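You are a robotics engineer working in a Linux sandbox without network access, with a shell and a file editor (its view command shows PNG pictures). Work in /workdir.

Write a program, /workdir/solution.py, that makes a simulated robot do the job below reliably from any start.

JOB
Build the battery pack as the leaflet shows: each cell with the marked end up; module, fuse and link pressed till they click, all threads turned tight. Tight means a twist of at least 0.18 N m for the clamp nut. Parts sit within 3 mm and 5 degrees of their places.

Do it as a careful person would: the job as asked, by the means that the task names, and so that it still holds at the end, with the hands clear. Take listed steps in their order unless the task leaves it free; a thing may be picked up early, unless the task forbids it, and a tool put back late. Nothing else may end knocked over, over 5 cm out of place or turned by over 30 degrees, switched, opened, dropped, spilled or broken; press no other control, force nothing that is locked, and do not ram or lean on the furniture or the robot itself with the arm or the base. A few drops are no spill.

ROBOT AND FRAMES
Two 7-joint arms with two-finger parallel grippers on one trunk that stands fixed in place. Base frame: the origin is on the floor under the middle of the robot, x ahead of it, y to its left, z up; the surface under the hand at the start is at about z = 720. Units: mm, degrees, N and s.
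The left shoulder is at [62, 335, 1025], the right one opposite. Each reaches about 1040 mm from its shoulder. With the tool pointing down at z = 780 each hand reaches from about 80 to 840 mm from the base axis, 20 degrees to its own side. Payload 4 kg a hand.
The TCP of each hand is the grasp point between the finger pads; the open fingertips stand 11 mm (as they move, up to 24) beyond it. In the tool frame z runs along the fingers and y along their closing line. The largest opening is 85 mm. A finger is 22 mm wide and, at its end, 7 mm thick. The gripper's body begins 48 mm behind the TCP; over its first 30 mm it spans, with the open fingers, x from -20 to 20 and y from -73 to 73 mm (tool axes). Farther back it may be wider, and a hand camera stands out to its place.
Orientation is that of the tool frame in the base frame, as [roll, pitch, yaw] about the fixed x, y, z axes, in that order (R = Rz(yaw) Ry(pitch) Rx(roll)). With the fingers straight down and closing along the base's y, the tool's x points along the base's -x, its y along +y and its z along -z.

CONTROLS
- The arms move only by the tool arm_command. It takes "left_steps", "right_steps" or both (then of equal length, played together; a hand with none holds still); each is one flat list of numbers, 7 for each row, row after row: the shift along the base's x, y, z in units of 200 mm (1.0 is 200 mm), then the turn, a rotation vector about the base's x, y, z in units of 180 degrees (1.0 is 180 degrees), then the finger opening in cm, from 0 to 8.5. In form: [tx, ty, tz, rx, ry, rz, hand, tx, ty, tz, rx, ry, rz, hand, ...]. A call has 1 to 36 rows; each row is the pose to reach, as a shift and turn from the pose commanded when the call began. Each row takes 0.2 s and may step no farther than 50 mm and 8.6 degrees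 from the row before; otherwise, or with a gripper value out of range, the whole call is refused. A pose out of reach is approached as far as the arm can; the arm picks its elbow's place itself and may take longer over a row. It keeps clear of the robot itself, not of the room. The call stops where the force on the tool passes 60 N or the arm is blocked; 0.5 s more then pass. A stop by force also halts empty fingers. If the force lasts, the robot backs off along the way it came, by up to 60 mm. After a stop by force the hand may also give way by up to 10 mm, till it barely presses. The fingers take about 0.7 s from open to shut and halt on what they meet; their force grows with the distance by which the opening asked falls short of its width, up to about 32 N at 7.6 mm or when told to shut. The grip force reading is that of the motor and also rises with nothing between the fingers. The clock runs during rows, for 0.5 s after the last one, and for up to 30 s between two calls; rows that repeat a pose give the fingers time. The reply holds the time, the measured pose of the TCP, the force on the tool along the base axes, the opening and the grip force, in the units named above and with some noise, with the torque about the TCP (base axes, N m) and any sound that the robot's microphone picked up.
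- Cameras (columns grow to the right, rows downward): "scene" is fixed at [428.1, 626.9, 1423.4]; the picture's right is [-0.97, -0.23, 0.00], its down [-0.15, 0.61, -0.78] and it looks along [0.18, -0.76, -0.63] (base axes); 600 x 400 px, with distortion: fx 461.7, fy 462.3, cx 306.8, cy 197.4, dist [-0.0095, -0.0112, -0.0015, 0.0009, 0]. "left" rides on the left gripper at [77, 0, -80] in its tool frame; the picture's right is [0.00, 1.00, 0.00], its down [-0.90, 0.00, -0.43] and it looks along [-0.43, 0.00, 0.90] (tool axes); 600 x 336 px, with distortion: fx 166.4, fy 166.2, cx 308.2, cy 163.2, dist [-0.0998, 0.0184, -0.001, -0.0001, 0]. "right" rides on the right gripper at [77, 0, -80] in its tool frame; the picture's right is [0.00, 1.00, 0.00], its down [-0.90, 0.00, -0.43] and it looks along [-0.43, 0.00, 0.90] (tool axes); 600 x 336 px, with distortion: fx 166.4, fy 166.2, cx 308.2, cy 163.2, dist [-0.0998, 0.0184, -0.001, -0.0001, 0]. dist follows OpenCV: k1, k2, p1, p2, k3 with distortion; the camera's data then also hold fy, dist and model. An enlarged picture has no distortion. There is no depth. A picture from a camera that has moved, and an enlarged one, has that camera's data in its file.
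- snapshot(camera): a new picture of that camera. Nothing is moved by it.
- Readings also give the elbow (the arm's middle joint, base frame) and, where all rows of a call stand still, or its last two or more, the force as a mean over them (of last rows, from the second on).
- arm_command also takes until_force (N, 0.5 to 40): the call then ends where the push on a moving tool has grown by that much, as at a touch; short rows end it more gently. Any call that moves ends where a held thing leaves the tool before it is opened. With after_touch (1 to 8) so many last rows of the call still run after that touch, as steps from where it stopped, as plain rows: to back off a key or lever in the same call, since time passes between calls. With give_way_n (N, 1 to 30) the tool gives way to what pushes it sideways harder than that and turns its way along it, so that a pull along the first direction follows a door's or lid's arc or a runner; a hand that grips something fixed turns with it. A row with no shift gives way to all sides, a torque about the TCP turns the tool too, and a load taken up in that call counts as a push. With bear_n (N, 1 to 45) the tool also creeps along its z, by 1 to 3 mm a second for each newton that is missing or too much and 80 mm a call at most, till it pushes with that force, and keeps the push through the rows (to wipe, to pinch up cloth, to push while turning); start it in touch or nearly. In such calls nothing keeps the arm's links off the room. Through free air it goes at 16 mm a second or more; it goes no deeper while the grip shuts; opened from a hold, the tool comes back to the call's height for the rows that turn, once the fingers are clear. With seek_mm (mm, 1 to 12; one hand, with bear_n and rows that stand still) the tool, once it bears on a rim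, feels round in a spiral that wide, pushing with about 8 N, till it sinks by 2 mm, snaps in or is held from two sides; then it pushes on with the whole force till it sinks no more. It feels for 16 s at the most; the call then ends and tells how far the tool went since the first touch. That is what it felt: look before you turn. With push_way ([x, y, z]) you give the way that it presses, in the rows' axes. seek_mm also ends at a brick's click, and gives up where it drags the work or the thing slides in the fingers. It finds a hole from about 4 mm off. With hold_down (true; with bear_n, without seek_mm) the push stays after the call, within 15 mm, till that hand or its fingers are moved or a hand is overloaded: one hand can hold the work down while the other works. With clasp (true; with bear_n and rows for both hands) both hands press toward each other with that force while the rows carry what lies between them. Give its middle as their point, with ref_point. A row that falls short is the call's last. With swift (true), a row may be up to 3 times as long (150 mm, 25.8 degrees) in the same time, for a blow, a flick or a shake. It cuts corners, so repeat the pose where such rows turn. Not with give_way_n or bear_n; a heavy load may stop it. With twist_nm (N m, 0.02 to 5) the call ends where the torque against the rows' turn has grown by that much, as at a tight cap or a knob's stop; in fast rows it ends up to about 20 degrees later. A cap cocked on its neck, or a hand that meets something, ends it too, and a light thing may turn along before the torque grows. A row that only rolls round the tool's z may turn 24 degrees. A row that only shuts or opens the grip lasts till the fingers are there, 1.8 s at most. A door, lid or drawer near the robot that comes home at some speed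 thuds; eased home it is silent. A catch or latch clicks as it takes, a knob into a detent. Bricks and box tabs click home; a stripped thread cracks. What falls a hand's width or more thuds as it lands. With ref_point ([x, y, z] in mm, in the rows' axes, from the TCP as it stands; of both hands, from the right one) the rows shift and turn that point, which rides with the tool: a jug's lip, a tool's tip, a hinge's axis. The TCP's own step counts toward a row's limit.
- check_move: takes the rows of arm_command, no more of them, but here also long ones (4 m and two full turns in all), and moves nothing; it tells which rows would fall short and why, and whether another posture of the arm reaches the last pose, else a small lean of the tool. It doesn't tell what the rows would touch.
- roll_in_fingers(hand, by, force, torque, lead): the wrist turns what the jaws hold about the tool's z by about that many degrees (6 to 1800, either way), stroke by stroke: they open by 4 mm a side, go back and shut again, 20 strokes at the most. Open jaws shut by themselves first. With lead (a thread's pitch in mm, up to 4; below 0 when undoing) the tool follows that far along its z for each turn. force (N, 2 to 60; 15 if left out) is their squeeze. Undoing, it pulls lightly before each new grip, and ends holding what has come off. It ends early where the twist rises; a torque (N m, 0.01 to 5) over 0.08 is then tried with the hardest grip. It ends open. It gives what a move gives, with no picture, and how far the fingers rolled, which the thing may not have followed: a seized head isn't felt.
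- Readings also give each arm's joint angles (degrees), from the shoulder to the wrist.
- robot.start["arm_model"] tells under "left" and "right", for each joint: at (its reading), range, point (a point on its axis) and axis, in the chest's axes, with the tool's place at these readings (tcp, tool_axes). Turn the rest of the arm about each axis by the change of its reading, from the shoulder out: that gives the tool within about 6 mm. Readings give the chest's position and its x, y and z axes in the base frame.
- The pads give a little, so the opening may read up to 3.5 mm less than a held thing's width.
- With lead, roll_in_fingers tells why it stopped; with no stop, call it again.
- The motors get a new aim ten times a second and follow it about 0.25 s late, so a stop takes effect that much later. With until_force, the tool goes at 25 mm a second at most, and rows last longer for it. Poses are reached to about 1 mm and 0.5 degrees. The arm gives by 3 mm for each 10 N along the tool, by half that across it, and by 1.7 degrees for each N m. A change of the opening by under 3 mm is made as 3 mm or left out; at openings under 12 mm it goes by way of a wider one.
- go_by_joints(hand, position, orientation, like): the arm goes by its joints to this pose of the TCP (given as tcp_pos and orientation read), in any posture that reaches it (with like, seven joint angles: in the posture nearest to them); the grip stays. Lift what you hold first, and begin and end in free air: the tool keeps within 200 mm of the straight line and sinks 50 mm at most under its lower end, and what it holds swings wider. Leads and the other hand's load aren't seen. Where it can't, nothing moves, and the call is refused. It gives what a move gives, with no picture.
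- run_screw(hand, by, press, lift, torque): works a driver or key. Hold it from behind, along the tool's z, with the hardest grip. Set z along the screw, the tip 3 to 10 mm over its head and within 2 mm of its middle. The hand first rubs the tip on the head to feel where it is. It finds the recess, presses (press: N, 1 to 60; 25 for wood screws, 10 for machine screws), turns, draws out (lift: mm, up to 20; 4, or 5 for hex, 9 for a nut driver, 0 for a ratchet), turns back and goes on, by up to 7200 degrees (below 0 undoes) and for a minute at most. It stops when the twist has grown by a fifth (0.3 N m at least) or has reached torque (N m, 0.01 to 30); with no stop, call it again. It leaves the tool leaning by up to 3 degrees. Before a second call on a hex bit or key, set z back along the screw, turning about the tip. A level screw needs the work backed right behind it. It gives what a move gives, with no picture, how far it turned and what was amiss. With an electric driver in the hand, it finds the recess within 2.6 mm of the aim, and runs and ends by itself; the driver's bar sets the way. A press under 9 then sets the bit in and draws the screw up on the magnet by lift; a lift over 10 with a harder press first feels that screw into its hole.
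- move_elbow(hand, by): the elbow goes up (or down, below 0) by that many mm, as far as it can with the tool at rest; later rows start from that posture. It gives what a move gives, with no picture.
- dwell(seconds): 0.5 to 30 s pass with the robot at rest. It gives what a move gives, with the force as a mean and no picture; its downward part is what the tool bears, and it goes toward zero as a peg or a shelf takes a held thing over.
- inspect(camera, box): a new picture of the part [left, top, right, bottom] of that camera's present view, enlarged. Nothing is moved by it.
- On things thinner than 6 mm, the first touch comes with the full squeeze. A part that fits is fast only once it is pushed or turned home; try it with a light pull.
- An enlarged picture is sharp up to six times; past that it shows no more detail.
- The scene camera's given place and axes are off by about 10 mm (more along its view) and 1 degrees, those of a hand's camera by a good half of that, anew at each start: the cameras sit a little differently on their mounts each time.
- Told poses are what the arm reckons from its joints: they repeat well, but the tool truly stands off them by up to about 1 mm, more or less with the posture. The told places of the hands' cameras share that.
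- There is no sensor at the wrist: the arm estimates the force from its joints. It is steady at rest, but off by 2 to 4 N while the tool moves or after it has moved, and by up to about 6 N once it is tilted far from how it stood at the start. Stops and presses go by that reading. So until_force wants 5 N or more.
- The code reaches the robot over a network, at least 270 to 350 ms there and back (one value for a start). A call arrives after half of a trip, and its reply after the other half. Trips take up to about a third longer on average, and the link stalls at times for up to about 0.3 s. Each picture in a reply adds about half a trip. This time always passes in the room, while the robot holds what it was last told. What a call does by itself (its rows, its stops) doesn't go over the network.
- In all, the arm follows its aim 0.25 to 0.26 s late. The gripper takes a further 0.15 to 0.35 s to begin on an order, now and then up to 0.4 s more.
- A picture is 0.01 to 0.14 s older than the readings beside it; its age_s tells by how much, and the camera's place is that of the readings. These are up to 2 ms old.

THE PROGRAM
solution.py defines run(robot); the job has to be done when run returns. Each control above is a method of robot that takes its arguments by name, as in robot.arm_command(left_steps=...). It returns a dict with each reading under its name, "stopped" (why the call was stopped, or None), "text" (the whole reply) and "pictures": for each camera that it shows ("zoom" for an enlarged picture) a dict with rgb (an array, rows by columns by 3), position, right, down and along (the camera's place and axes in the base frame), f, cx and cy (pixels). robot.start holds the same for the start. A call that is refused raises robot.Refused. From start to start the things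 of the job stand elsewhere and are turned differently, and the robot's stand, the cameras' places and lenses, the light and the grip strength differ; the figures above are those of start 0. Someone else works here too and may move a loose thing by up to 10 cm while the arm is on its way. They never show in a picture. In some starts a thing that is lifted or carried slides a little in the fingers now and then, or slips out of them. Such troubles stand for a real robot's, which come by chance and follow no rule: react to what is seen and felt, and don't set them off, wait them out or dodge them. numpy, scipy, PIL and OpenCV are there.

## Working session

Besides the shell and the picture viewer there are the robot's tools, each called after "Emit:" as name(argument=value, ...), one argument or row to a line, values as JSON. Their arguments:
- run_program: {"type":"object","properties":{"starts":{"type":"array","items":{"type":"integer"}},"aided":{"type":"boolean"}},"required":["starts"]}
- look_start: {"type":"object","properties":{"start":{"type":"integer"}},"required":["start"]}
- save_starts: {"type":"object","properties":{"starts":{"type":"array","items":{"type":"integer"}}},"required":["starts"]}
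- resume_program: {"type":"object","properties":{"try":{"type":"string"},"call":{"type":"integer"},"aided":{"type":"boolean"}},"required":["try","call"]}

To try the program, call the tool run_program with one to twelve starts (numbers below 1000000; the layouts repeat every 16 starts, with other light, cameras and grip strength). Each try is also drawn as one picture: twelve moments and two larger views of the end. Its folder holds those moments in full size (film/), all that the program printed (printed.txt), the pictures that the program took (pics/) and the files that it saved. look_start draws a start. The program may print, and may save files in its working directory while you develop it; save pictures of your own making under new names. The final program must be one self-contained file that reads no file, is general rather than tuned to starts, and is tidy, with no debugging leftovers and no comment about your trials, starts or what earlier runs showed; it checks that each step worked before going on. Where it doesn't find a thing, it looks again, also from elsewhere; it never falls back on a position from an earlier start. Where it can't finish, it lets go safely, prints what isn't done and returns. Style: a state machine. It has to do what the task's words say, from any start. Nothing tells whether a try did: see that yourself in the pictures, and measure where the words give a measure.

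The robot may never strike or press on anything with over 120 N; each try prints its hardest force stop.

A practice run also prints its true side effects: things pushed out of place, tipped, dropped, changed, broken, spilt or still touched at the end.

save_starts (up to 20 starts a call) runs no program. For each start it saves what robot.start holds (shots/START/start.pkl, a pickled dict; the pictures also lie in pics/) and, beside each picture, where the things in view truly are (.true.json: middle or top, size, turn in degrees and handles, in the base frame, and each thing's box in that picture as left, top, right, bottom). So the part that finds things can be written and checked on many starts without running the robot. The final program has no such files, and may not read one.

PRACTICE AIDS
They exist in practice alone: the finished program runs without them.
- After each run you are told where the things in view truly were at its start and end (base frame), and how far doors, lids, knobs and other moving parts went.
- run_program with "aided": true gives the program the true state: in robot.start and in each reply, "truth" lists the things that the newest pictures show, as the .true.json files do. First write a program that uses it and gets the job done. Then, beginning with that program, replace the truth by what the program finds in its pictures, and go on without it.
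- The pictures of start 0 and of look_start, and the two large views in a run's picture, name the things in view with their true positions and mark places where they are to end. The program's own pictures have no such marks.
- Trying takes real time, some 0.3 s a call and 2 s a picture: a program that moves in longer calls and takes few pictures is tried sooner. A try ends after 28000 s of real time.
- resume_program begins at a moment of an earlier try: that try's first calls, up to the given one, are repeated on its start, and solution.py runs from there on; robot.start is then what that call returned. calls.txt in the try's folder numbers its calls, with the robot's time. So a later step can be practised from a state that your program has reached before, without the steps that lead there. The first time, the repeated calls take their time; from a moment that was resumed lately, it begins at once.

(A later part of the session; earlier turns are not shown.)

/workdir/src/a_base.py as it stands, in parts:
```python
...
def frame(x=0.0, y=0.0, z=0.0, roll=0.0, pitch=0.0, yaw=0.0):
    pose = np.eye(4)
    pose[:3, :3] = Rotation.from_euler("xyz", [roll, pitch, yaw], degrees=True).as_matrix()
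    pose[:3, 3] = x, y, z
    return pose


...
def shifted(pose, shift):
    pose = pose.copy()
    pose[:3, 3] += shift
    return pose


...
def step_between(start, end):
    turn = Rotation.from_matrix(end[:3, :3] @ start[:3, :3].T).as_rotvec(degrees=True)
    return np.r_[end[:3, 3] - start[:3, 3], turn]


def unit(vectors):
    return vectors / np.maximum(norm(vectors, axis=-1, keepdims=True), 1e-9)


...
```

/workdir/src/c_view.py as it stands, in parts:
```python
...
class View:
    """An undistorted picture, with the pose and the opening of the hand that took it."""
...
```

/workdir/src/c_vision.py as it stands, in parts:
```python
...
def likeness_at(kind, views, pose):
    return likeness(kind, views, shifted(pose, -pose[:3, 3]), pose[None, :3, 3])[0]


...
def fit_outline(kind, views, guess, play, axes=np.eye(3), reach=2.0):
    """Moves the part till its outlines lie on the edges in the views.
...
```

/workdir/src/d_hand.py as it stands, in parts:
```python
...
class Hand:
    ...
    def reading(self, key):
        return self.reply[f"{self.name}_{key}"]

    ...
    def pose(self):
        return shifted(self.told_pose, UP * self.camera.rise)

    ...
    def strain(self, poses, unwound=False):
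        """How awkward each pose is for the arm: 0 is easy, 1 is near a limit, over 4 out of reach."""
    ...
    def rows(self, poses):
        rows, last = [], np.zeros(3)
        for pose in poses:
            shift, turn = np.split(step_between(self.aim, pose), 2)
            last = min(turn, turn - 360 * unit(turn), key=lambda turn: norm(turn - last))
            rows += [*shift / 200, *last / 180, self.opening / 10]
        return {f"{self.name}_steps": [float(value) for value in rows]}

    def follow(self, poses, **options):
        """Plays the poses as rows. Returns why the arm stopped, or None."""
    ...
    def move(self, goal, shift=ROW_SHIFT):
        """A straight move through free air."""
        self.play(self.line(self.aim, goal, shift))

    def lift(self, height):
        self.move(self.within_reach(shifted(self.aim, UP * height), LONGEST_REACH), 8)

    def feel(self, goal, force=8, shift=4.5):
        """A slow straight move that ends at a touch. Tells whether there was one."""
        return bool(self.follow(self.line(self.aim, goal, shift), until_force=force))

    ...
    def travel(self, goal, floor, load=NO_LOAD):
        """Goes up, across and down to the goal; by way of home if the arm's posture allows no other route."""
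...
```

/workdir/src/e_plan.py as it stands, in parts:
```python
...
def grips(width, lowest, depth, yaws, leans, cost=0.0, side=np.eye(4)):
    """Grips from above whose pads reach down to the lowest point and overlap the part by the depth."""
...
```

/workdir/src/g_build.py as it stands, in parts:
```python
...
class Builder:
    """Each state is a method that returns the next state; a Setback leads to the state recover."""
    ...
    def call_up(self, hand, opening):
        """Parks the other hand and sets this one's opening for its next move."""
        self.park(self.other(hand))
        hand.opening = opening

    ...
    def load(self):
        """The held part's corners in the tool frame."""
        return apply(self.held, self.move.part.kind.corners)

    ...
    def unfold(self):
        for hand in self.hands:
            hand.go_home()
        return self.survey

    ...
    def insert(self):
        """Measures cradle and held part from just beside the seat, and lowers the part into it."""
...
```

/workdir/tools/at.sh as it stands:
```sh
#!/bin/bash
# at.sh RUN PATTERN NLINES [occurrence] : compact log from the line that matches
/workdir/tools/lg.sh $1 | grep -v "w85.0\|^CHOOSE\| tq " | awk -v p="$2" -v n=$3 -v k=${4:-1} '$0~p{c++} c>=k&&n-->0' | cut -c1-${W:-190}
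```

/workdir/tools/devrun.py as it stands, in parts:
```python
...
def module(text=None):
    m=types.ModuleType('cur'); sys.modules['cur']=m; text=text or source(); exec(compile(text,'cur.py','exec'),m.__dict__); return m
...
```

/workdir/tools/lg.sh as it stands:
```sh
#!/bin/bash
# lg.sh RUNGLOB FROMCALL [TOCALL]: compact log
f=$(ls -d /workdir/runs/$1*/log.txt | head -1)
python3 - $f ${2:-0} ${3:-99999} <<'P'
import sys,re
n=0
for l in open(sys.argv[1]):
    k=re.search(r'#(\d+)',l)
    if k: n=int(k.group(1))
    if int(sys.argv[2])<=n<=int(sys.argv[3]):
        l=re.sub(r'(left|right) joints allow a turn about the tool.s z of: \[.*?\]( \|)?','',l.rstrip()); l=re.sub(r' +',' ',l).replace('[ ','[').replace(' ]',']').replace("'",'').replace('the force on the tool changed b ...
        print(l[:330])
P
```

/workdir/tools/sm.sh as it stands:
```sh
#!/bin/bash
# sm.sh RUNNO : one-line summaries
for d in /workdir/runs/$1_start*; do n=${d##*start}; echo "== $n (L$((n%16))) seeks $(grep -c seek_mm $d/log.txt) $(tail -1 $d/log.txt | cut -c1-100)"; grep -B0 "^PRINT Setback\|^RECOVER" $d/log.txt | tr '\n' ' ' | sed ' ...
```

```bash
cd /workdir; grep -n "fuse" runs/027_start322/log.txt | grep -v "^.*fit " | sed -n '1,40p' | sed -E 's/\(.(cell|cradle|clamp|strip|nut).[^)]*\), //g' | cut -c1-260; W=170 tools/at.sh 027_start322 "^PRESS_HOME" 14 2;  W=170 tools/at.sh 027_start322 "^PRESS_HOME" 14 3; W=170 tools/at.sh 027_start322 "^PRESS_HOME" 14 4; W=170 tools/at.sh 027_start322 "^PRESS_HOME" 14 5
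```

```text
468:FETCH #512 t1436 fuse>[ 603.92 -228.78] [ 701.88 -381.53  724.5 ] r+0/-102:0.1 r+0/-90:0.0
483:FETCH #526 t1464 fuse>fuse [ 603.92 -228.78  724.5 ] r-55/-90:0.0 r-55/-4:1.6
518:PRINT Setback in press_home: the fuse does not click home
519:  truth [('module', [648, 53, 742], 1), ('fuse', [641, -18, 753], 1), ('link', [765, -219, 726], 90)]
565:    tq [0.1, -0.23, -0.1] [('module', [649, 53, 742], 0), ('fuse', [642, -18, 749], 0)]
566:PRINT Setback in press_home: the fuse does not click home
567:  truth [('module', [649, 53, 742], 0), ('fuse', [642, -18, 749], 0), ('link', [765, -219, 726], 90)]
614:PRINT Setback in press_home: the fuse does not click home
615:  truth [('module', [649, 53, 742], 0), ('fuse', [642, -18, 749], 0), ('link', [765, -219, 726], 90)]
662:PRINT Setback in press_home: the fuse does not click home
663:  truth [('module', [649, 53, 742], 0), ('fuse', [642, -19, 749], 0), ('link', [765, -219, 726], 90)]
749:    tq [0.03, -0.32, -0.07] [('module', [650, 53, 742], 0), ('fuse', [643, -18, 749], 0), ('link', [636, -81, 750], 0)]
PRESS_HOME #634 t1661
 #636 t1669 r p[645.4 -17.6 899.2] w0.0 F[-1 1 -2] j[-26 33 62 125]
 label (16, array([-1.15, 0.23, 0.06, -0.4]))
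 #639 t1672 r p[644.4 -17.9 849.2] w0.0 F[0 -1 -2] j[-24 35 56 122]
 #640 t1674 r p[644.3 -17.1 814.7] w0.0 F[-1 0 0] j[-23 36 52 120]
 #641 t1677 r {uf8} p[645.1 -17.2 793.9] w0.0 F[1 -1 0] j[-22 37 50 119] STOP12: TOUCH
 #642 t1681 r {bear_n: 20} p[646.4 -17.4 793.7] w0.0 F[-6 -6 20] j[-22 38 49 118]
 #643 t1685 r {bear_n: 32} p[646.6 -17.2 793.5] w0.0 F[-10 -9 31] j[-22 38 49 118]
 #644 t1689 r {bear_n: 45} p[647. -16.9 793.1] w0.0 F[-15 -12 45] j[-22 38 49 118]
 #645 t1691 r p[644.9 -17.3 819.2] w0.0 F[0 0 -3] j[-23 36 52 120] heard: snap
PRINT Setback in press_home: the fuse does not click home
 truth [(cradle, [670, -9, 765], 0), (cell, [693, 24, 764], 0), (cell, [686, -47, 764], 180), (cell, [684, -71, 764], 0), (cell, [695, 49, 764], 180), (cell, [688, -23, 7
RECOVER #646 t1691
 #647 t1694 r p[644.2 -17.2 877.1] w0.0 F[0 1 -3] j[-25 34 59 123]
PRESS_HOME #720 t1797
 #724 t1809 l p[605.2 -18.7 900.5] w0.0 F[1 0 0] j[10 -10 50 10]
 label (8, array([-0.02, -0.31, -0.14, 0.01]))
 #727 t1813 l p[645.4 -18.8 850.4] w0.0 F[2 0 0] j[9 -11 48 12]
 #728 t1814 l p[645.4 -18.9 816.5] w0.0 F[0 1 1] j[8 -11 44 12]
 #729 t1817 l {uf8} p[645.8 -18.7 789.5] w0.0 F[0 0 4] j[8 -11 41 13]
 #730 t1821 l {bear_n: 20} p[647.3 -19. 789.5] w0.0 F[-5 4 20] j[8 -11 40 13]
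 #731 t1825 l {bear_n: 32} p[648.3 -19. 789.2] w0.0 F[-9 7 33] j[8 -11 40 13]
 #732 t1829 l {bear_n: 45} p[648.9 -19.2 789.1] w0.0 F[-13 10 45] j[8 -11 40 13]
 #733 t1831 l p[645.6 -18.3 814.8] w0.0 F[1 0 -1] j[8 -10 44 12]
PRINT Setback in press_home: the fuse does not click home
 truth [(cradle, [670, -9, 765], 0), (cell, [693, 24, 764], 0), (cell, [686, -47, 764], 180), (cell, [684, -71, 764], 0), (cell, [696, 48, 764], 180), (cell, [689, -23, 7
RECOVER #733 t1831
 #734 t1834 l p[645.4 -18.6 879.] w0.0 F[2 -1 -1] j[8 -10 52 11]
PRESS_HOME #807 t1942
 #811 t1955 l p[606.4 -17.7 901.1] w0.0 F[2 1 0] j[5 5 52 -33]
 label (8, array([-0.19, -0.16, -0.23, 0.02]))
 #814 t1959 l p[646.9 -17.8 850.2] w0.0 F[0 0 0] j[4 4 50 -30]
 #815 t1960 l p[646.4 -17.3 816.2] w0.0 F[0 1 -1] j[5 4 46 -31]
 #816 t1963 l {uf8} p[646.6 -17.7 789.8] w0.0 F[0 0 4] j[5 4 43 -31]
 #817 t1967 l {bear_n: 20} p[648.4 -18. 789.4] w0.0 F[-4 4 21] j[5 5 43 -31]
 #818 t1971 l {bear_n: 32} p[649.3 -18. 789.3] w0.0 F[-8 6 31] j[5 5 43 -31]
 #819 t1975 l {bear_n: 45} p[649.9 -18.2 789.1] w0.0 F[-12 9 45] j[5 5 42 -31]
 #820 t1978 l p[646.1 -17.5 814.1] w0.0 F[0 0 -1] j[5 4 46 -31]
PRINT Setback in press_home: the fuse does not click home
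 truth [(cradle, [670, -10, 765], 0), (cell, [694, 24, 764], 0), (cell, [687, -48, 764], 180), (cell, [684, -71, 764], 0), (cell, [696, 48, 764], 180), (cell, [689, -24, 
RECOVER #820 t1978
 #821 t1980 l p[646.2 -18. 879.4] w0.0 F[2 -3 0] j[4 4 54 -30]
PRESS_HOME #894 t2090
 #896 t2100 r p[606.3 -18.9 898.9] w0.0 F[1 0 -2] j[22 -4 57 -51]
 label (8, array([-1.2 , -0.37, 0.03, -0.34]))
 #899 t2104 r p[644.6 -19.5 849.4] w0.0 F[-1 -1 -1] j[21 -5 55 -50]
 #900 t2105 r p[644.9 -19.3 815.4] w0.0 F[0 0 0] j[20 -6 51 -50]
 #901 t2109 r {uf8} p[645.1 -19.3 789.7] w0.0 F[-1 0 1] j[20 -6 48 -50] STOP12: TOUCH
 #902 t2113 r {bear_n: 20} p[645.9 -19.5 789.6] w0.0 F[-7 -4 20] j[20 -6 48 -50]
 #903 t2116 r {bear_n: 32} p[646.8 -19.4 789.6] w0.0 F[-12 -7 32] j[20 -6 48 -50]
 #904 t2120 r {bear_n: 45} p[647.1 -19.3 789.5] w0.0 F[-16 -9 45] j[20 -6 48 -50]
 #905 t2123 r p[645. -19.3 816.5] w0.0 F[-1 0 -3] j[20 -6 51 -50]
EXAMINE #905 t2123
 fit 911_p23 confirm link step [-0.88 0.12 -0.02 -0. -0. -1.86] [0.95 0.95] err [-0.18 0.64 -0.63] tilt 90.0/90
FETCH #911 t2137 link>[603.92 -228.78] [768.77 -215.29 726.] r+20/37:0.1 r+20/-90:0.0
 #913 t2148 r p[766.3 -218.1 807.7] w31.5 F[0 0 0] j[32 -49 53 -118]
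```

```bash
cd /workdir; cat tools/exp_cal.py; cat solution.py; cat tools/ck.py; W=230 tools/at.sh 027_start324 "FETCH.*module>guard" 48
```

```text
import sys,pickle
sys.path.insert(0,'/workdir/tools')
import devrun, numpy as np
def run(robot):
    m=devrun.module(); b=m.Builder(robot); data={'left':{}, 'right':{}}
    b.unfold(); world=b.world
    def pads(hand,tag):
        for w in (85,40,0):
            hand.set_opening(w); hand.follow([hand.aim]*3)
            pts=m.apply(hand.pose,m.box_corners(m.gripper_boxes(w)[:2]+[[-9.0]*3,[9.0]*3]))
            data[hand.name][tag,w]=hand.look(pts).__dict__
        hand.set_opening(85)
    for hand in b.hands:
        b.call_up(hand,85)
        views=b.look_from(hand,m.FRONT_STATIONS[1:])
        m.balance_colours(hand.camera,views)
        if hand is b.hands[0]: world.cradle=b.spot_cradle(hand,views[-2:])
        labels=[]
        for k,(yaw,lean,ahead,height) in enumerate(m.LABEL_STATIONS):
            target=m.apply(world.cradle.pose,(-ahead,0,0))
            hand.travel(hand.viewpoint(target,yaw*hand.side,lean,height),m.CRUISE)
            labels.append(hand.look(m.apply(world.cradle.pose,m.LABEL_CORNERS*[2,1.1,1])))
            data[hand.name]['joints',k]=hand.reading('joint angles')
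            if k in(0,3): pads(hand,k)
        data[hand.name]['near']=world.cradle.pose.copy()
        b.calibrate(hand,labels)
        data[hand.name]['labels']=[{k:x for k,x in v.__dict__.items() if k!='colours'} for v in labels]
        data[hand.name]['cradle']=world.cradle.pose.copy()
    data['truth']=[t for t in robot.start['truth'] if 'cradle' in t['name']]
    devrun.dump(m,data,'cal.pkl')
import sys
sys.path.insert(0,'/workdir/tools')
from exp_cal import run
"""from ck import * ; b=ck('020_start3',353)"""
import sys,glob; sys.path.insert(0,'/workdir/tools')
import devrun, numpy as np, time
m=devrun.module()
def ck(run,call):
    b,name=devrun.load(m,glob.glob('/workdir/runs/%s*/ck/%d.pkl'%(run,call))[0]); return b
FETCH #504 t1437 guard module>guard module [735.7 -429.43 728.3] r-15/-171:0.1 r-15/-179:0.3
 #506 t1443 r p[733.7 -435.6 815.9] w32.4 F[-2 -3 0] j[-4 -2 45 21]
 fit 507_p20 confirm guard module step [-0.18 -0.27 0. 0. 0. -0.07] [0.88 0.99] err [0.52 -0.7 -0.3] tilt 0.0/0
 #508 t1445 r p[734. -436.5 801.9] w32.8 F[-1 -2 0] j[-4 -2 43 21]
 #509 t1448 r {uf8} p[733.1 -436.2 756.] w32.4 F[-2 -1 -1] j[-4 -2 38 22]
 #510 t1449 r p[733.3 -436.3 756.5] w24.2 F[-2 -2 -1] j[-4 -2 38 22]
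 #511 t1451 r p[733. -435.7 815.6] w24.2 F[0 -2 -1] j[-4 -2 45 21]
INSERT #511 t1451
 #513 t1456 r p[613.2 49.2 867.9] w24.2 F[-1 -2 0] j[9 2 54 -38]
 label (8, array([-1.03, 0.38, -0.11, -0.32]))
 fit 515_o31 check_hold guard module step [0.33 -0.02 0.06 0. 0. -0.] [0.72] err [0.71 -1.12 0.49] tilt 0.3/0
 #517 t1460 r p[651.7 49. 868.] w24.2 F[-1 -2 0] j[9 1 58 -36]
 #518 t1461 r p[652.1 49.2 824.] w24.2 F[-1 -1 -1] j[9 1 53 -36]
 #519 t1464 r {uf8} p[651.9 48.9 777.4] w24.2 F[-1 -2 -2] j[9 1 48 -37]
 #520 t1467 r {uf9} p[651.9 50. 775.4] w24.2 F[0 -2 1] j[9 1 48 -37] STOP7: TOUCH
 #521 t1470 r {bear_n: 9} p[651.9 50.2 775.] w24.2 F[-4 -4 9] j[9 1 48 -37]
 #522 t1487 r {bear_n: 9, seek_mm: 4} p[647.4 52.3 774.4] w24.2 F[-9 -6 11] j[10 1 49 -38] the right tool went since the first touch: [-4.6, 2.3, -0.6]
PRESS #522 t1487
 #523 t1490 r {bear_n: 18} p[647.4 52.3 774.2] w24.2 F[-12 -8 18] j[10 1 48 -38]
 #524 t1492 r {bear_n: 28} p[648.7 52.2 771.2] w24.2 F[-14 -13 29] j[10 1 48 -38]
RELEASE #524 t1492
 #525 t1495 r p[648.8 52.1 771.2] w29.6 F[-1 -2 0] j[10 1 48 -38]
 #526 t1498 r p[649.2 54.3 811.3] w29.6 F[-2 -3 0] j[10 1 52 -38]
 fit 527_o32 release guard module step [-1.82 -1.15 0.01 0. 0. 0.84] [0.98] err [-0.37 -1.1 -1.08] tilt 0.3/1
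PRESS_HOME #527 t1498
 #529 t1505 r p[399.5 -519.6 1019.3] w29.6 F[-2 -1 -1] j[-62 21 74 157]
 #531 t1512 l p[616.4 51.8 888.6] w0.0 F[1 -2 -1] j[-12 21 50 -44]
 label (8, array([-0.38, -1.19, 0.09, 0.08]))
 #534 t1516 l p[655.4 50.9 838.9] w0.0 F[3 -2 0] j[-11 21 48 -43]
 #535 t1517 l p[655.9 50.2 800.5] w0.0 F[2 -2 1] j[-10 22 43 -44]
 #536 t1520 l {uf8} p[655.7 49.2 779.2] w0.0 F[2 -1 6] j[-9 22 40 -45]
 #537 t1524 l {bear_n: 20} p[656.9 49.2 778.3] w0.0 F[-2 2 21] j[-9 22 40 -45]
 #538 t1528 l {bear_n: 32} p[657. 49.2 778.1] w0.0 F[-7 4 32] j[-9 22 40 -45]
 #539 t1532 l {bear_n: 45} p[657.1 49.1 777.9] w0.0 F[-13 8 45] j[-8 22 40 -45]
 #540 t1534 l p[655.1 50.6 805.2] w0.0 F[2 -3 0] j[-9 21 43 -43]
EXAMINE #540 t1534
 #542 t1541 l p[399.7 519.7 1020.8] w0.0 F[1 -1 -1] j[-72 28 77 151]
 fit 548_p21 confirm fuse step [-0.13 0.4 -0.03 0. -0. 0.77] [0.95 0.95] err [0.89 -1.14 0.41] tilt 90.0/90
FETCH #548 t1553 fuse>[603.92 -232.78] [556.26 -202.72 724.5] r+0/-141:0.0 r+0/90:0.0
 #550 t1559 r p[557.6 -202. 804.7] w37.8 F[-1 -1 0] j[-8 7 46 18]
 fit 551_p22 confirm fuse step [0.29 -0.21 -0.01 0. -0. -0.34] [0.97 0.98] err [1.16 -1.33 0.49] tilt 90.0/90
 #552 t1561 r p[557.7 -201.9 789.8] w37.8 F[-1 0 0] j[-7 7 45 18]
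 #553 t1564 r {uf8} p[557.1 -202.2 744.] w37.8 F[-2 -2 -1] j[-7 8 39 17]
 #554 t1565 r p[557.1 -202.2 744.4] w28.9 F[-2 -2 0] j[-6 8 39 17]
 #555 t1567 r p[558. -201.9 805.] w28.9 F[-2 0 -1] j[-8 7 47 18]
SET_DOWN #555 t1567
 #557 t1573 r p[604.1 -233.8 855.2] w28.9 F[-1 -2 0] j[25 -20 60 -85]
 fit 558_o33 check_hold fuse step [-0.1 -0. 0.4 -0. 0.02 0.] [0.96] err [-0.25 -1.37 0.39] tilt 90.0/90
```

```bash
cd /workdir; python3 -c "
import pickle
s=pickle.load(open('shots/0/start.pkl','rb'))
import json,glob
for f in glob.glob('shots/0/pics/*scene*.true.json'):
    for t in json.load(open(f)): print(t['name'],t.get('centre') or t.get('middle') or t.get('top'),t.get('size'))
" 2>&1 | head -30
```

```text
Traceback (most recent call last):
  File "<string>", line 6, in <module>
    for t in json.load(open(f)): print(t['name'],t.get('centre') or t.get('middle') or t.get('top'),t.get('size'))
                                       ~^^^^^^^^
TypeError: string indices must be integers, not 'str'
```

```bash
cd /workdir; python3 -c "
import json,glob
for f in glob.glob('shots/0/pics/*scene*.true.json'):
    d=json.load(open(f)); 
    for t in [v for v in d.values() if isinstance(v,list)][0]: print(t['name'],t.get('centre') or t.get('middle') or t.get('top'),t.get('size'))
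" 2>&1 | head -30
```

```text
pack cradle [727.0, -100.0, 765.0] [240.0, 90.0, 91.0]
pack cell [618.0, 236.0, 752.0] [18.0, 18.0, 65.0]
pack cell [771.0, 178.0, 752.0] [18.0, 18.0, 65.0]
pack cell [546.0, 215.0, 752.0] [18.0, 18.0, 65.0]
pack cell [715.0, 173.0, 758.0] [18.0, 18.0, 65.0]
pack cell [613.0, 99.0, 752.0] [18.0, 18.0, 65.0]
pack cell [715.0, 127.0, 758.0] [18.0, 18.0, 65.0]
pack cell [588.0, 152.0, 752.0] [18.0, 18.0, 65.0]
pack cell [772.0, 80.0, 752.0] [18.0, 18.0, 65.0]
cell clamp [635.0, -100.0, 726.0] [232.0, 27.0, 13.0]
contact strip [593.0, -80.0, 733.0] [232.0, 26.0, 17.0]
clamp nut [545.0, -262.0, 727.0] [26.0, 26.0, 15.0]
clamp nut [649.0, -423.0, 727.0] [26.0, 26.0, 15.0]
guard module [774.0, -475.0, 729.0] [46.0, 24.0, 18.0]
pack fuse [648.0, -316.0, 724.0] [29.0, 9.0, 30.0]
arming link [578.0, -448.0, 726.0] [22.0, 12.0, 31.0]
```

```bash
cd /workdir; cat > tools/exp_push.py <<'E'
import sys,pickle
sys.path.insert(0,'/workdir/tools')
import devrun, numpy as np
def run(robot):
    m=devrun.module(); b=m.Builder(robot); F=open('log.txt','w')
    def log(*a): print(*a,file=F,flush=True)
    b.unfold()
    hand=b.hands[1]; b.call_up(hand,0)
    def show(tag,p0,f0):
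        log(tag,'F',np.array(hand.reading('force'))-f0,'T',np.array(hand.reading('wrist_torque')),'d',m.step_between(p0,hand.pose),hand.reply['stopped'], 't',hand.reply['time_s'])
    for spot,yaw,lean in (((535,30),0,0),((680,50),0,0),((700,-260),0,0),((700,-260),0,-55),((535,30),-20,-45),((535,30),0,30)):
        tool=m.frame(*spot,720)@m.grips(0,(0,0,0),1,[yaw],[lean])[0].tool
        if hand.strain([tool])[0]>3: log('skip',spot,lean); continue
        hand.travel(m.shifted(tool,m.UP*80),m.CRUISE)
        log('spot',spot,yaw,lean)
        out=m.unit((tool[:3,3]-hand.shoulder)*[1,1,0]); log('out',out)
        for slope in (0,0.4):
            hand.move(m.shifted(tool,m.UP*15),15); hand.follow([hand.aim]*3); f0=np.array(hand.reading('force'))
            hand.feel(m.shifted(tool,-m.UP*4),shift=2.5); p0=hand.pose; show(' touch',p0,f0)
            for force in (20,40):
                hand.follow([hand.aim]*15,bear_n=force,push_way=[float(x) for x in m.unit(-m.UP-slope*out)]); show('  slope %.1f %d'%(slope,force),p0,f0)
        # position control
        hand.move(m.shifted(tool,m.UP*15),15); hand.follow([hand.aim]*3); f0=np.array(hand.reading('force'))
        hand.feel(m.shifted(tool,-m.UP*4),shift=2.5); p0=hand.pose; show(' touch',p0,f0)
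        for d in (3,6,9,9):
            goal=m.shifted(p0,-d*(m.UP+0.4*out))
            hand.reply=robot.arm_command(**hand.rows([goal]*4)); hand.aim=goal; show('  pos %d'%d,p0,f0)
        hand.reply=robot.arm_command(**hand.rows([m.shifted(p0,m.UP*15)]*2)); hand.aim=m.shifted(p0,m.UP*15); show('  up',p0,f0)
        hand.lift(60)
E
printf "import sys\nsys.path.insert(0,'/workdir/tools')\nfrom exp_push import run\n" > solution.py
```

```text
(no output)
```

Emit:
run_program(
  starts=[0],
  aided=true,
)

```text
start 0: the program crashed; ended at 84 s after 38 calls; force stops 0; side effects: bp bits is still touched; picture: runs/029_start0/film.png
truly, at the start (base frame, mm): pack cradle middle [727.0, -100.0, 765.0], turned -95.0 degrees; pack cell middle [618.0, 236.0, 752.0], turned 120.0 degrees; pack cell middle [771.0, 178.0, 752.0], turned -130.0 degrees; pack cell middle [546.0, 215.0, 752.0], turned -146.0 degrees; pack cell middle [715.0, 173.0, 758.0], turned -90.0 degrees; pack cell middle [613.0, 99.0, 752.0], turned 98.0 degrees; pack cell middle [715.0, 127.0, 758.0], turned -90.0 degrees; pack cell middle [588.0, 152.0, 752.0], turned -79.0 degrees; pack cell middle [772.0, 80.0, 752.0], turned 18.0 degrees; cell clamp middle [635.0, -100.0, 726.0], turned -90.0 degrees; contact strip middle [593.0, -80.0, 733.0], turned 90.0 degrees; clamp nut middle [545.0, -262.0, 727.0], turned -126.0 degrees; clamp nut middle [649.0, -423.0, 727.0], turned -107.0 degrees; guard module middle [774.0, -475.0, 729.0], turned 175.0 degrees; pack fuse middle [648.0, -316.0, 724.0], turned 73.0 degrees; arming link middle [578.0, -448.0, 726.0], turned 50.0 degrees
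truly, at the end (base frame, mm): pack cradle middle [727.0, -100.0, 765.0], turned -95.0 degrees; pack cell middle [618.0, 236.0, 752.0], turned 120.0 degrees; pack cell middle [771.0, 178.0, 752.0], turned -130.0 degrees; pack cell middle [546.0, 215.0, 752.0], turned -146.0 degrees; pack cell middle [715.0, 173.0, 758.0], turned -90.0 degrees; pack cell middle [613.0, 99.0, 752.0], turned 98.0 degrees; pack cell middle [715.0, 127.0, 758.0], turned -90.0 degrees; pack cell middle [588.0, 152.0, 752.0], turned -79.0 degrees; pack cell middle [772.0, 80.0, 752.0], turned 18.0 degrees; cell clamp middle [635.0, -100.0, 726.0], turned -90.0 degrees; contact strip middle [593.0, -80.0, 733.0], turned 90.0 degrees; clamp nut middle [545.0, -262.0, 727.0], turned -126.0 degrees; clamp nut middle [649.0, -423.0, 727.0], turned -107.0 degrees; guard module middle [774.0, -475.0, 729.0], turned 175.0 degrees; pack fuse middle [648.0, -316.0, 724.0], turned 73.0 degrees; arming link middle [578.0, -448.0, 726.0], turned 50.0 degrees
Traceback (most recent call last):
  File "/workdir/tools/exp_push.py", line 23, in run
    hand.move(m.shifted(tool,m.UP*15),15); hand.follow([hand.aim]*3); f0=np.array(hand.reading('force'))
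    ~~~~~~~~~^^^^^^^^^^^^^^^^^^^^^^^^^^^^
  File "cur.py", line 993, in move
  File "cur.py", line 989, in play
cur.Setback: the right arm was held up: stopped in row 1 (right hand): the arm was blocked (hand on something outside); the commanded pose is now the measured one
```

```bash
cd /workdir; cat runs/029_start0/log.txt | cut -c1-220
```

```text
spot (535, 30) 0 0
out [ 0.79  0.61 -0.  ]
 touch F [-1.4 -0.6  6.1] T [-0.02  0.15 -0.03] d [0. 0. 0. 0. 0. 0.] None t 20.0
  slope 0.0 20 F [-5.7 -4.3 19.6] T [-0.1   0.26 -0.06] d [0. 0. 0. 0. 0. 0.] None t 23.9
  slope 0.0 40 F [-12.1 -10.4  40.8] T [-0.23  0.49 -0.05] d [0. 0. 0. 0. 0. 0.] None t 27.7
 touch F [-1.7 -1.3  5. ] T [-0.24  0.18 -0.13] d [0. 0. 0. 0. 0. 0.] None t 31.6
  slope 0.4 20 F [-2.  -2.4 11. ] T [-0.27  0.26 -0.09] d [ 0.   0.   0.   0.  -0.   0.1] None t 35.5
  slope 0.4 40 F [-1.7 -2.6 31.7] T [-0.31  0.59 -0.06] d [-0.1 -0.2  0.   0.5 -0.3  0.1] None t 39.3
 touch F [ -0.9  -1.8 -21.9] T [-0.16 -0.18  0.  ] d [0. 0. 0. 0. 0. 0.] stopped in row 2 (right hand): the force on the tool changed by as much as was asked; the commanded pose now lies on the row's line, as far along a
  pos 3 F [ -0.5  -1.7 -18.9] T [-0.17 -0.18  0.  ] d [ 0.1  0.2  0.   0.1 -0.1  0. ] None t 45.1
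  pos 6 F [ -0.4  -1.2 -15.1] T [-0.14 -0.13  0.  ] d [ 0.   0.1  0.   0.2 -0.2  0. ] None t 46.7
  pos 9 F [ -0.4  -1.8 -10.7] T [-0.17 -0.08  0.02] d [ 0.   0.1  0.   0.3 -0.3  0. ] None t 48.4
  pos 9 F [ -0.4  -1.9 -10.7] T [-0.17 -0.09  0.01] d [ 0.   0.1  0.   0.3 -0.3  0. ] None t 50.0
  up F [ -0.2  -3.1 -22. ] T [ 0.19 -0.25 -0.02] d [ 0.2  0.1 14.7 -0.  -0.1  0. ] None t 51.3
skip (680, 50) 0
spot (700, -260) 0 0
out [ 0.99  0.12 -0.  ]
 touch F [ 0.6 -0.2 -4. ] T [ 0.09 -0.26 -0.05] d [0. 0. 0. 0. 0. 0.] stopped in row 4 (right hand): the force on the tool changed by as much as was asked; the commanded pose now lies on the row's line, as far along as t
  slope 0.0 20 F [-6.8 -0.6 15.4] T [ 0.04 -0.1  -0.06] d [ 0.   0.  -0.2 -0.1 -0.4 -0. ] None t 66.6
  slope 0.0 40 F [-4.7 -4.4 35. ] T [ 0.26 -0.01 -0.12] d [ 7.1  -0.3  -0.4  -0.31 -1.6  -0.2 ] None t 70.4
 touch F [ -6.6   1.6 -35.8] T [-0.07 -0.12 -0.15] d [0. 0. 0. 0. 0. 0.] stopped in row 5 (right hand): the force on the tool changed by as much as was asked; the commanded pose now lies on the row's line, as far along a
  slope 0.4 20 F [ -5.4   2.5 -16.2] T [-0.21 -0.1  -0.1 ] d [-0.4  0.  -0.2 -0.  -1.1  0. ] None t 78.6
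  slope 0.4 40 F [-6.5  2.2  4.4] T [-0.25 -0.21 -0.07] d [-1.1 -0.1 -0.3 -0.  -2.4 -0. ] None t 82.5
```

```bash
cd /workdir; cat > tools/exp_push.py <<'E'
import sys,pickle,re
sys.path.insert(0,'/workdir/tools')
import devrun, numpy as np
def run(robot):
    m=devrun.module(); b=m.Builder(robot); F=open('log.txt','w')
    def log(*a): print(*a,file=F,flush=True)
    b.unfold()
    hand=b.hands[1]; b.call_up(hand,0)
    def raw(tag,d,n=3,**o):
        rows=[float(x) for x in list(np.array(d)/200)+[0,0,0,0]]*n
        hand.reply=r=robot.arm_command(right_steps=rows,**o)
        extra=[l for l in r['text'].split('\n') if not re.match(r'(time_s|left_|right_|chest)',l) and l.strip() and 'joints allow' not in l]
        log(tag,d,'F',np.array(hand.reading('force')),'d',m.step_between(p0,hand.pose),'t',r['time_s'],extra)
    for spot,yaw,lean in (((535,30),0,0),((700,-260),0,0)):
        tool=m.frame(*spot,720)@m.grips(0,(0,0,0),1,[yaw],[lean])[0].tool
        hand.travel(m.shifted(tool,m.UP*80),m.CRUISE)
        hand.move(m.shifted(tool,m.UP*10),15); hand.follow([hand.aim]*3)
        p0=hand.pose; log('spot',spot)
        for k in range(8): raw('down',(0,0,-3))
        for k in range(4): raw('up',(0,0,6))
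        raw('down',(0,0,-10))
        raw('bear20',(0,0,0),15,bear_n=20,push_way=[0,0,-1])
        raw('still',(0,0,0)); raw('still',(0,0,0))
        for k in range(5): raw('up',(0,0,5))
        raw('feel',(0,0,-30),1,until_force=8)
        raw('bear20',(0,0,0),15,bear_n=20,push_way=[0,0,-1])
        raw('bear40',(0,0,0),15,bear_n=40,push_way=[0,0,-1])
        raw('still',(0,0,0))
        for k in range(8): raw('up',(0,0,6))
        hand.aim=hand.pose; hand.lift(60)
E
```

```text
(no output)
```

Emit:
run_program(
  starts=[0],
  aided=true,
)

```text
start 0: the program ran to its end; ended at 140 s after 80 calls; force stops 0; side effects: none; picture: runs/030_start0/film.png
truly, at the start (base frame, mm): pack cradle middle [727.0, -100.0, 765.0], turned -95.0 degrees; pack cell middle [618.0, 236.0, 752.0], turned 120.0 degrees; pack cell middle [771.0, 178.0, 752.0], turned -130.0 degrees; pack cell middle [546.0, 215.0, 752.0], turned -146.0 degrees; pack cell middle [715.0, 173.0, 758.0], turned -90.0 degrees; pack cell middle [613.0, 99.0, 752.0], turned 98.0 degrees; pack cell middle [715.0, 127.0, 758.0], turned -90.0 degrees; pack cell middle [588.0, 152.0, 752.0], turned -79.0 degrees; pack cell middle [772.0, 80.0, 752.0], turned 18.0 degrees; cell clamp middle [635.0, -100.0, 726.0], turned -90.0 degrees; contact strip middle [593.0, -80.0, 733.0], turned 90.0 degrees; clamp nut middle [545.0, -262.0, 727.0], turned -126.0 degrees; clamp nut middle [649.0, -423.0, 727.0], turned -107.0 degrees; guard module middle [774.0, -475.0, 729.0], turned 175.0 degrees; pack fuse middle [648.0, -316.0, 724.0], turned 73.0 degrees; arming link middle [578.0, -448.0, 726.0], turned 50.0 degrees
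truly, at the end (base frame, mm): pack cradle middle [727.0, -100.0, 765.0], turned -95.0 degrees; pack cell middle [618.0, 236.0, 752.0], turned 120.0 degrees; pack cell middle [771.0, 178.0, 752.0], turned -130.0 degrees; pack cell middle [546.0, 215.0, 752.0], turned -146.0 degrees; pack cell middle [715.0, 173.0, 758.0], turned -90.0 degrees; pack cell middle [613.0, 99.0, 752.0], turned 98.0 degrees; pack cell middle [715.0, 127.0, 758.0], turned -90.0 degrees; pack cell middle [588.0, 152.0, 752.0], turned -79.0 degrees; pack cell middle [772.0, 80.0, 752.0], turned 18.0 degrees; cell clamp middle [635.0, -100.0, 726.0], turned -90.0 degrees; contact strip middle [593.0, -80.0, 733.0], turned 90.0 degrees; clamp nut middle [545.0, -262.0, 727.0], turned -126.0 degrees; clamp nut middle [649.0, -423.0, 727.0], turned -107.0 degrees; guard module middle [774.0, -475.0, 729.0], turned 175.0 degrees; pack fuse middle [648.0, -316.0, 724.0], turned 73.0 degrees; arming link middle [578.0, -448.0, 726.0], turned 50.0 degrees
```

```bash
cd /workdir; cat runs/030_start0/log.txt | sed 's/  */ /g' | cut -c1-230
```

```text
spot (535, 30)
down (0, 0, -3) F [-0.6 0. 0.5] d [ 0.2 0.5 -3.5 0. 0. 0. ] t 19.0 []
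down (0, 0, -3) F [ 0.5 0.9 -1. ] d [ 0.1 0.5 -6.2 0. 0. 0. ] t 20.4 []
down (0, 0, -3) F [ 1.6 0.3 -0.6] d [ 0.3 0.5 -9.6 0. 0. 0. ] t 21.9 []
down (0, 0, -3) F [ 0.9 -1.5 3.2] d [ 0. 0.8 -10.1 0. 0. 0. ] t 23.3 []
down (0, 0, -3) F [-0.5 -2.8 8.3] d [ 0. 0.8 -10.2 -0. 0.1 -0. ] t 24.8 []
down (0, 0, -3) F [-1.9 -4.2 13.2] d [ 0. 0.8 -10.2 -0.1 0.1 -0. ] t 26.2 []
down (0, 0, -3) F [-3.5 -5.6 18.1] d [ 0. 0.8 -10.2 -0.1 0.1 -0. ] t 27.6 []
down (0, 0, -3) F [-5. -6.9 23.1] d [ 0. 0.9 -10.2 -0.1 0.1 -0. ] t 29.1 []
up (0, 0, 6) F [-1.9 -4.3 13.3] d [ 0. 0.8 -10.2 -0.1 0.1 -0. ] t 30.5 []
up (0, 0, 6) F [ 1. -1.6 3.6] d [ 0. 0.8 -10.1 0. 0. 0. ] t 32.0 []
up (0, 0, 6) F [-1.9 -0.1 -1.5] d [ 0. 0.6 -6. 0. 0. 0. ] t 33.4 []
up (0, 0, 6) F [ 1.2 -0.8 -0.6] d [-0.3 0.3 0.3 0. 0. 0. ] t 34.9 []
down (0, 0, -10) F [ 0.3 -1.1 -1.3] d [ -0.2 0.8 -10.2 0. 0. 0. ] t 36.3 []
bear20 (0, 0, 0) F [-6.2 -7. 19.9] d [ -0.1 0.9 -10.3 -0.1 0.1 -0. ] t 40.1 []
still (0, 0, 0) F [-6.2 -7. 20. ] d [ -0.1 0.9 -10.3 -0.1 0.1 -0. ] t 41.6 []
still (0, 0, 0) F [-6.2 -7.1 19.9] d [ -0.1 0.9 -10.3 -0.1 0.1 -0. ] t 43.0 []
up (0, 0, 5) F [-3.7 -4.9 11.7] d [ -0.1 0.9 -10.3 -0.1 0.1 -0. ] t 44.5 []
up (0, 0, 5) F [-1.2 -2.6 3.7] d [ -0.1 0.9 -10.2 0. 0. 0. ] t 46.0 []
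up (0, 0, 5) F [ 0.5 -2.5 -2. ] d [-0.1 0.7 -8.1 0. 0. 0. ] t 47.4 []
up (0, 0, 5) F [-0.5 -1.2 -1.8] d [-0.4 0.8 -3.2 0. 0. 0. ] t 48.8 []
up (0, 0, 5) F [-1. -0.3 -2.6] d [-0.4 0.5 1.9 0. 0. 0. ] t 50.3 []
feel (0, 0, -30) F [-1.3 -1.9 0.7] d [ -0.5 0.5 -10. -0.1 -0. -0. ] t 52.0 ["stopped in row 1 (right hand): the force on the tool changed by as much as was asked; the commanded pose now lies on the row's line, as far along as the 
bear20 (0, 0, 0) F [-6.8 -7. 19.6] d [ -0.3 0.7 -10.1 -0.1 0.1 -0. ] t 55.8 []
bear40 (0, 0, 0) F [-12.8 -12.6 39.2] d [ -0.3 0.8 -10.1 -0.1 0.1 -0. ] t 59.7 []
still (0, 0, 0) F [-12.8 -12.4 39.1] d [ -0.3 0.8 -10.1 -0.1 0.1 -0. ] t 61.1 []
up (0, 0, 6) F [-10.3 -10.2 31. ] d [ -0.3 0.8 -10.1 -0.1 0.1 -0. ] t 62.6 []
up (0, 0, 6) F [-7.4 -7.4 21.2] d [ -0.3 0.8 -10.1 -0.1 0.1 -0. ] t 64.0 []
up (0, 0, 6) F [-4.2 -4.7 11.3] d [ -0.3 0.8 -10.1 -0.1 0.1 -0. ] t 65.5 []
up (0, 0, 6) F [-1.2 -2. 1.9] d [ -0.3 0.8 -10. 0. 0. 0. ] t 66.9 []
up (0, 0, 6) F [ 0.2 0.2 -1.5] d [-0.4 0.7 -5. 0. 0. 0. ] t 68.3 []
up (0, 0, 6) F [-0.2 -1.6 -3.4] d [-0.5 0.6 1.3 0. 0. 0. ] t 69.8 []
up (0, 0, 6) F [-1.4 -1.3 -3. ] d [-0.2 0.7 7. 0. 0. 0. ] t 71.2 []
up (0, 0, 6) F [-0.4 0.3 -0.9] d [-0.2 0.6 13.2 0. 0. 0. ] t 72.7 []
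spot (700, -260)
down (0, 0, -3) F [-5.2 -0.9 14.3] d [-0.1 0. -0.1 -0.1 -0.1 -0. ] t 84.0 []
down (0, 0, -3) F [-1.5 -0.6 15. ] d [ 3.6 0.5 -0.1 -0. -0.7 -0.1] t 85.4 []
down (0, 0, -3) F [-4.9 -0.7 19.8] d [ 3.6 0.5 -0.2 -0. -0.7 -0.1] t 86.9 []
down (0, 0, -3) F [-7. -1.2 24.2] d [ 3.6 0.6 -0.2 -0. -0.7 -0.1] t 88.3 []
down (0, 0, -3) F [-9.2 -1.4 28.6] d [ 3.6 0.6 -0.3 -0.1 -0.8 -0.1] t 89.7 []
down (0, 0, -3) F [-11.4 -1.8 33. ] d [ 3.5 0.6 -0.3 -0.1 -0.8 -0.1] t 91.1 []
down (0, 0, -3) F [-13.6 -2.1 37.5] d [ 3.5 0.6 -0.3 -0.21 -0.9 -0.1 ] t 92.6 []
down (0, 0, -3) F [-15.7 -2.4 41.8] d [ 3.5 0.6 -0.4 -0.21 -0.9 -0.1 ] t 94.0 []
up (0, 0, 6) F [-11.4 -1.8 33.1] d [ 3.6 0.6 -0.3 -0.1 -0.8 -0.1] t 95.5 []
up (0, 0, 6) F [-5.3 -0.8 23.7] d [ 3.6 0.5 -0.2 -0.01 -0.9 -0.1 ] t 96.9 []
up (0, 0, 6) F [-2.8 -0.5 15.7] d [ 3.7 0.5 -0.1 -0. -0.6 -0.1] t 98.3 []
up (0, 0, 6) F [ 0.2 -0.3 7.3] d [ 3.4 0.5 0. 0.1 -0.6 0. ] t 99.7 []
down (0, 0, -10) F [-5.6 -1.4 21.6] d [ 3.5 0.5 -0.1 -0. -0.6 -0. ] t 101.2 []
bear20 (0, 0, 0) F [-5. -1.3 20.4] d [ 3.5 0.5 -0.1 -0. -0.6 -0. ] t 105.0 []
still (0, 0, 0) F [-5.1 -1.3 20.4] d [ 3.5 0.5 -0.1 -0. -0.6 -0. ] t 106.6 []
still (0, 0, 0) F [-5.1 -1.3 20.5] d [ 3.5 0.5 -0.1 -0. -0.6 -0. ] t 108.0 []
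up (0, 0, 5) F [-1.9 -0.7 13.3] d [ 3.6 0.5 0. 0.1 -0.6 0. ] t 109.5 []
up (0, 0, 5) F [ 0.9 -0.1 5.8] d [ 3.2 0.5 0. 0.1 -0.6 0. ] t 110.9 []
up (0, 0, 5) F [1. 0.4 0.1] d [ 0. -0.3 0.1 0.1 0.1 0.1] t 112.4 []
up (0, 0, 5) F [-0.7 -1.2 -2.7] d [-0.8 -0.4 4. 0. 0.2 0. ] t 113.8 []
up (0, 0, 5) F [-1.4 0.8 -3.3] d [-0.8 -0.4 9.2 0. 0.2 0. ] t 115.3 []
feel (0, 0, -30) F [ 0.8 0. -2.1] d [-0.8 -0.1 0.1 0. 0.2 0. ] t 117.0 ["stopped in row 1 (right hand): the force on the tool changed by as much as was asked; the commanded pose now lies on the row's line, as far along as the tool
bear20 (0, 0, 0) F [-8.3 -1.3 20.9] d [ 0.5 0. -0.3 -0.1 -0.3 -0.1] t 120.9 []
bear40 (0, 0, 0) F [-6.1 -2.7 40.3] d [ 7.6 0.7 -0.4 -0.11 -1.7 -0.2 ] t 124.7 []
still (0, 0, 0) F [-6.1 -2.6 40.4] d [ 7.6 0.7 -0.4 -0.11 -1.7 -0.2 ] t 126.1 []
up (0, 0, 6) F [-1.5 -2.1 31.7] d [ 7.7 0.6 -0.3 -0.01 -1.6 -0.2 ] t 127.6 []
up (0, 0, 6) F [ 2.5 -1.4 23. ] d [ 7.6 0.6 -0.2 0.09 -1.5 -0.2 ] t 129.1 []
up (0, 0, 6) F [ 5.1 -1.2 14.7] d [ 7.3 0.6 0. 0.09 -1.4 -0.1 ] t 130.5 []
up (0, 0, 6) F [ 0.6 -0.5 9.8] d [ 2.9 0. 0. 0.1 -0.5 0. ] t 131.9 []
up (0, 0, 6) F [ 0.2 -0.7 4.8] d [ 1.1 -0.3 -0.1 0.1 -0.1 0.1] t 133.4 []
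up (0, 0, 6) F [-0.8 -0.3 -3. ] d [-1.1 -0.7 3.2 0. 0.2 0.1] t 134.9 []
up (0, 0, 6) F [ 0. 0.4 -3. ] d [-0.9 -1. 8.8 0. 0.2 -0. ] t 136.3 []
up (0, 0, 6) F [ 0.5 0.5 -1.7] d [-0.7 0. 14.9 0. 0.2 0.1] t 137.7 []
```

```bash
cd /workdir; tools/sm.sh 027 | grep "^=="; grep -h "seek_mm" runs/02[0-7]*/log.txt | sed -E 's/.*went since the first touch: //' | sed -E 's/ +/ /g' | cut -c1-330 | awk '{k=$0; sub(/^\[[^]]*\]/,"",k); a[k]=a[k]" "substr($0,1,index($0,"]")); n[k]++} END{for(k in a) print n[k],k,"\n     ",substr(a[k],1,900)}'
```

```text
== 320 (L0) seeks 12 END t2038 []
== 321 (L1) seeks 3 END t1571 []
== 322 (L2) seeks 5 END t2222 []
== 324 (L4) seeks 6 END t2567 []
== 325 (L5) seeks 5 END t2350 ['link']
== 327 (L7) seeks 7 END t2384 []
== 328 (L8) seeks 2 END t1792 []
== 330 (L10) seeks 0 END t652 ['clamp', 'contact strip', 'right nut', 'left nut', 'guard module', 'fuse', 'link']
== 331 (L11) seeks 2 END t1692 []
== 333 (L13) seeks 6 END t1596 ['right nut', 'left nut', 'guard module', 'fuse', 'link']
22  | stopped in row 2 (left hand): it sank and bears again, or is held from two sides; the commanded pose is now the measured one 
       [-2.3, 3.3, -7.5] [-2.0, 0.5, -22.7] [-3.6, 4.8, -24.1] [-4.0, 3.8, -7.9] [0.7, 1.3, -24.0] [-4.9, 0.0, -24.0] [-2.0, 1.4, -22.7] [-2.9, 1.1, -22.3] [-3.3, 6.0, -24.0] [-2.9, 5.3, -24.0] [3.5, 6.2, -11.3] [-1.8, 0.7, -22.8] [-3.4, 4.3, -24.1] [-1.5, 4.7, -24.1] [-3.7, 3.8, -24.3] [0.1, 2.9, -10.9] [-2.4, 0.2, -22.9] [-2.3, 0.5, -22.2] [-2.0, 0.8, -22.3] [-1.5, 0.7, -22.0] [-1.9, -3.3, -13.8] [-3.1, 2.7, -11.2]
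18  
       [-7.8, 0.0, -3.7] [-4.3, -8.1, -1.6] [0.8, -1.4, -0.8] [-5.4, -6.8, -1.2] [-3.3, 3.6, -1.1] [4.1, -8.8, -0.4] [-9.5, -5.0, -1.3] [-3.1, -7.0, -3.6] [-2.1, -4.5, -2.6] [-6.9, -0.1, -3.1] [-4.6, 2.3, -0.6] [1.1, -4.5, -3.3] [-4.6, -8.0, -2.5] [-2.5, 4.6, -2.9] [-4.1, -9.5, -1.1] [-7.2, -11.6, -0.7] [-8.3, 0.2, -2.7] [-2.4, 3.0, -0.6]
11  | stopped in row 2 (right hand): it sank and bears again, or is held from two sides; the commanded pose is now the measured one 
       [-2.6, -0.2, -22.0] [-2.1, -1.0, -21.8] [-3.0, -3.2, -24.0] [-1.4, -2.8, -13.8] [-2.2, -0.7, -7.4] [0.1, -2.5, -13.8] [-0.1, 0.1, -2.3] [-0.2, -0.5, -21.7] [-3.6, -0.6, -18.9] [-2.2, -2.8, -13.8] [-0.9, -3.2, -13.9]
```

```bash
cd /workdir; cat > /tmp/rel.py <<'E'
from ck import *
import glob,collections
R=collections.defaultdict(list)
for f in sorted(glob.glob('/workdir/runs/027_*/fits/*_o*.pkl')):
    d=devrun.load(m,f)
    if d['who']!='release': continue
    views=[]
    for v in d['views']:
        w=m.View.__new__(m.View); w.__dict__.update(v); views.append(w)
    k=d['kind']; pose,share=m.fit_outline(k,views,d['guess'],d['play'])
    R[k.name].append((f.split('start')[1][:3]+':'+f.split('/')[-1].split('_')[0],round(share,2),round(m.likeness_at(k,views,pose),2),round(np.linalg.norm(pose[:3,3]-d['guess'][:3,3]),1)))
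for k,v in R.items():
    v.sort(key=lambda e:e[1]+e[2]); print(k,len(v),' '.join('%s %.2f/%.2f/%.1f'%e for e in v[:9]),'... best %.2f/%.2f'%v[-1][1:3])
E
tools/py /tmp/rel.py
```

```text
cell 80 324:206 0.23/0.15/1.5 333:240 0.35/0.32/0.6 322:204 0.97/-0.26/0.7 322:239 0.29/0.42/0.4 330:181 0.35/0.38/1.3 322:184 0.39/0.42/1.7 325:442 0.66/0.15/1.2 333:279 0.38/0.43/0.6 324:241 0.36/0.49/0.8 ... best 1.00/0.47
clamp 9 327:418 0.69/0.72/0.8 322:303 0.81/0.80/0.3 328:311 0.75/0.87/1.1 325:493 0.76/0.87/0.3 320:312 0.86/0.82/0.8 324:329 0.85/0.85/1.0 321:328 0.86/0.90/0.8 331:302 0.89/0.94/0.6 333:309 0.93/0.95/0.9 ... best 0.93/0.95
contact strip 9 320:339 0.68/0.78/1.1 324:351 0.89/0.85/1.0 327:447 0.88/0.88/1.7 325:513 0.90/0.88/1.1 333:337 0.92/0.86/2.3 321:348 0.92/0.88/0.5 322:331 0.95/0.87/1.1 328:455 0.97/0.86/1.4 331:342 0.95/0.88/1.4 ... best 0.95/0.88
nut 16 324:404 0.77/0.93/1.2 321:398 0.80/0.92/1.8 324:447 0.81/0.92/0.9 331:399 0.83/0.90/2.3 328:509 0.86/0.92/1.9 322:383 0.89/0.92/0.5 321:443 0.92/0.90/1.6 322:426 0.93/0.90/3.1 328:551 0.92/0.92/1.7 ... best 0.96/0.93
guard module 8 331:522 0.55/0.66/2.0 325:689 0.81/0.70/1.8 328:646 0.95/0.77/2.6 327:624 0.97/0.79/0.6 321:524 0.95/0.84/0.6 324:527 0.98/0.82/2.2 320:629 1.00/0.80/0.9 322:506 0.96/0.85/1.1 ... best 0.96/0.85
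fuse 8 325:734 0.47/0.81/0.7 328:676 0.82/0.97/0.6 324:585 0.85/0.97/2.7 331:566 0.86/0.97/0.5 320:672 0.87/0.97/0.3 321:554 0.90/0.95/2.3 327:655 1.00/0.95/1.1 322:549 1.00/0.97/3.8 ... best 1.00/0.97
link 7 324:629 0.11/0.39/1.4 327:700 0.43/0.80/0.7 321:583 0.67/0.73/1.9 328:708 0.70/0.73/2.5 322:948 0.64/0.97/2.1 320:804 0.66/0.97/1.2 331:613 0.67/0.97/0.4 ... best 0.67/0.97
```

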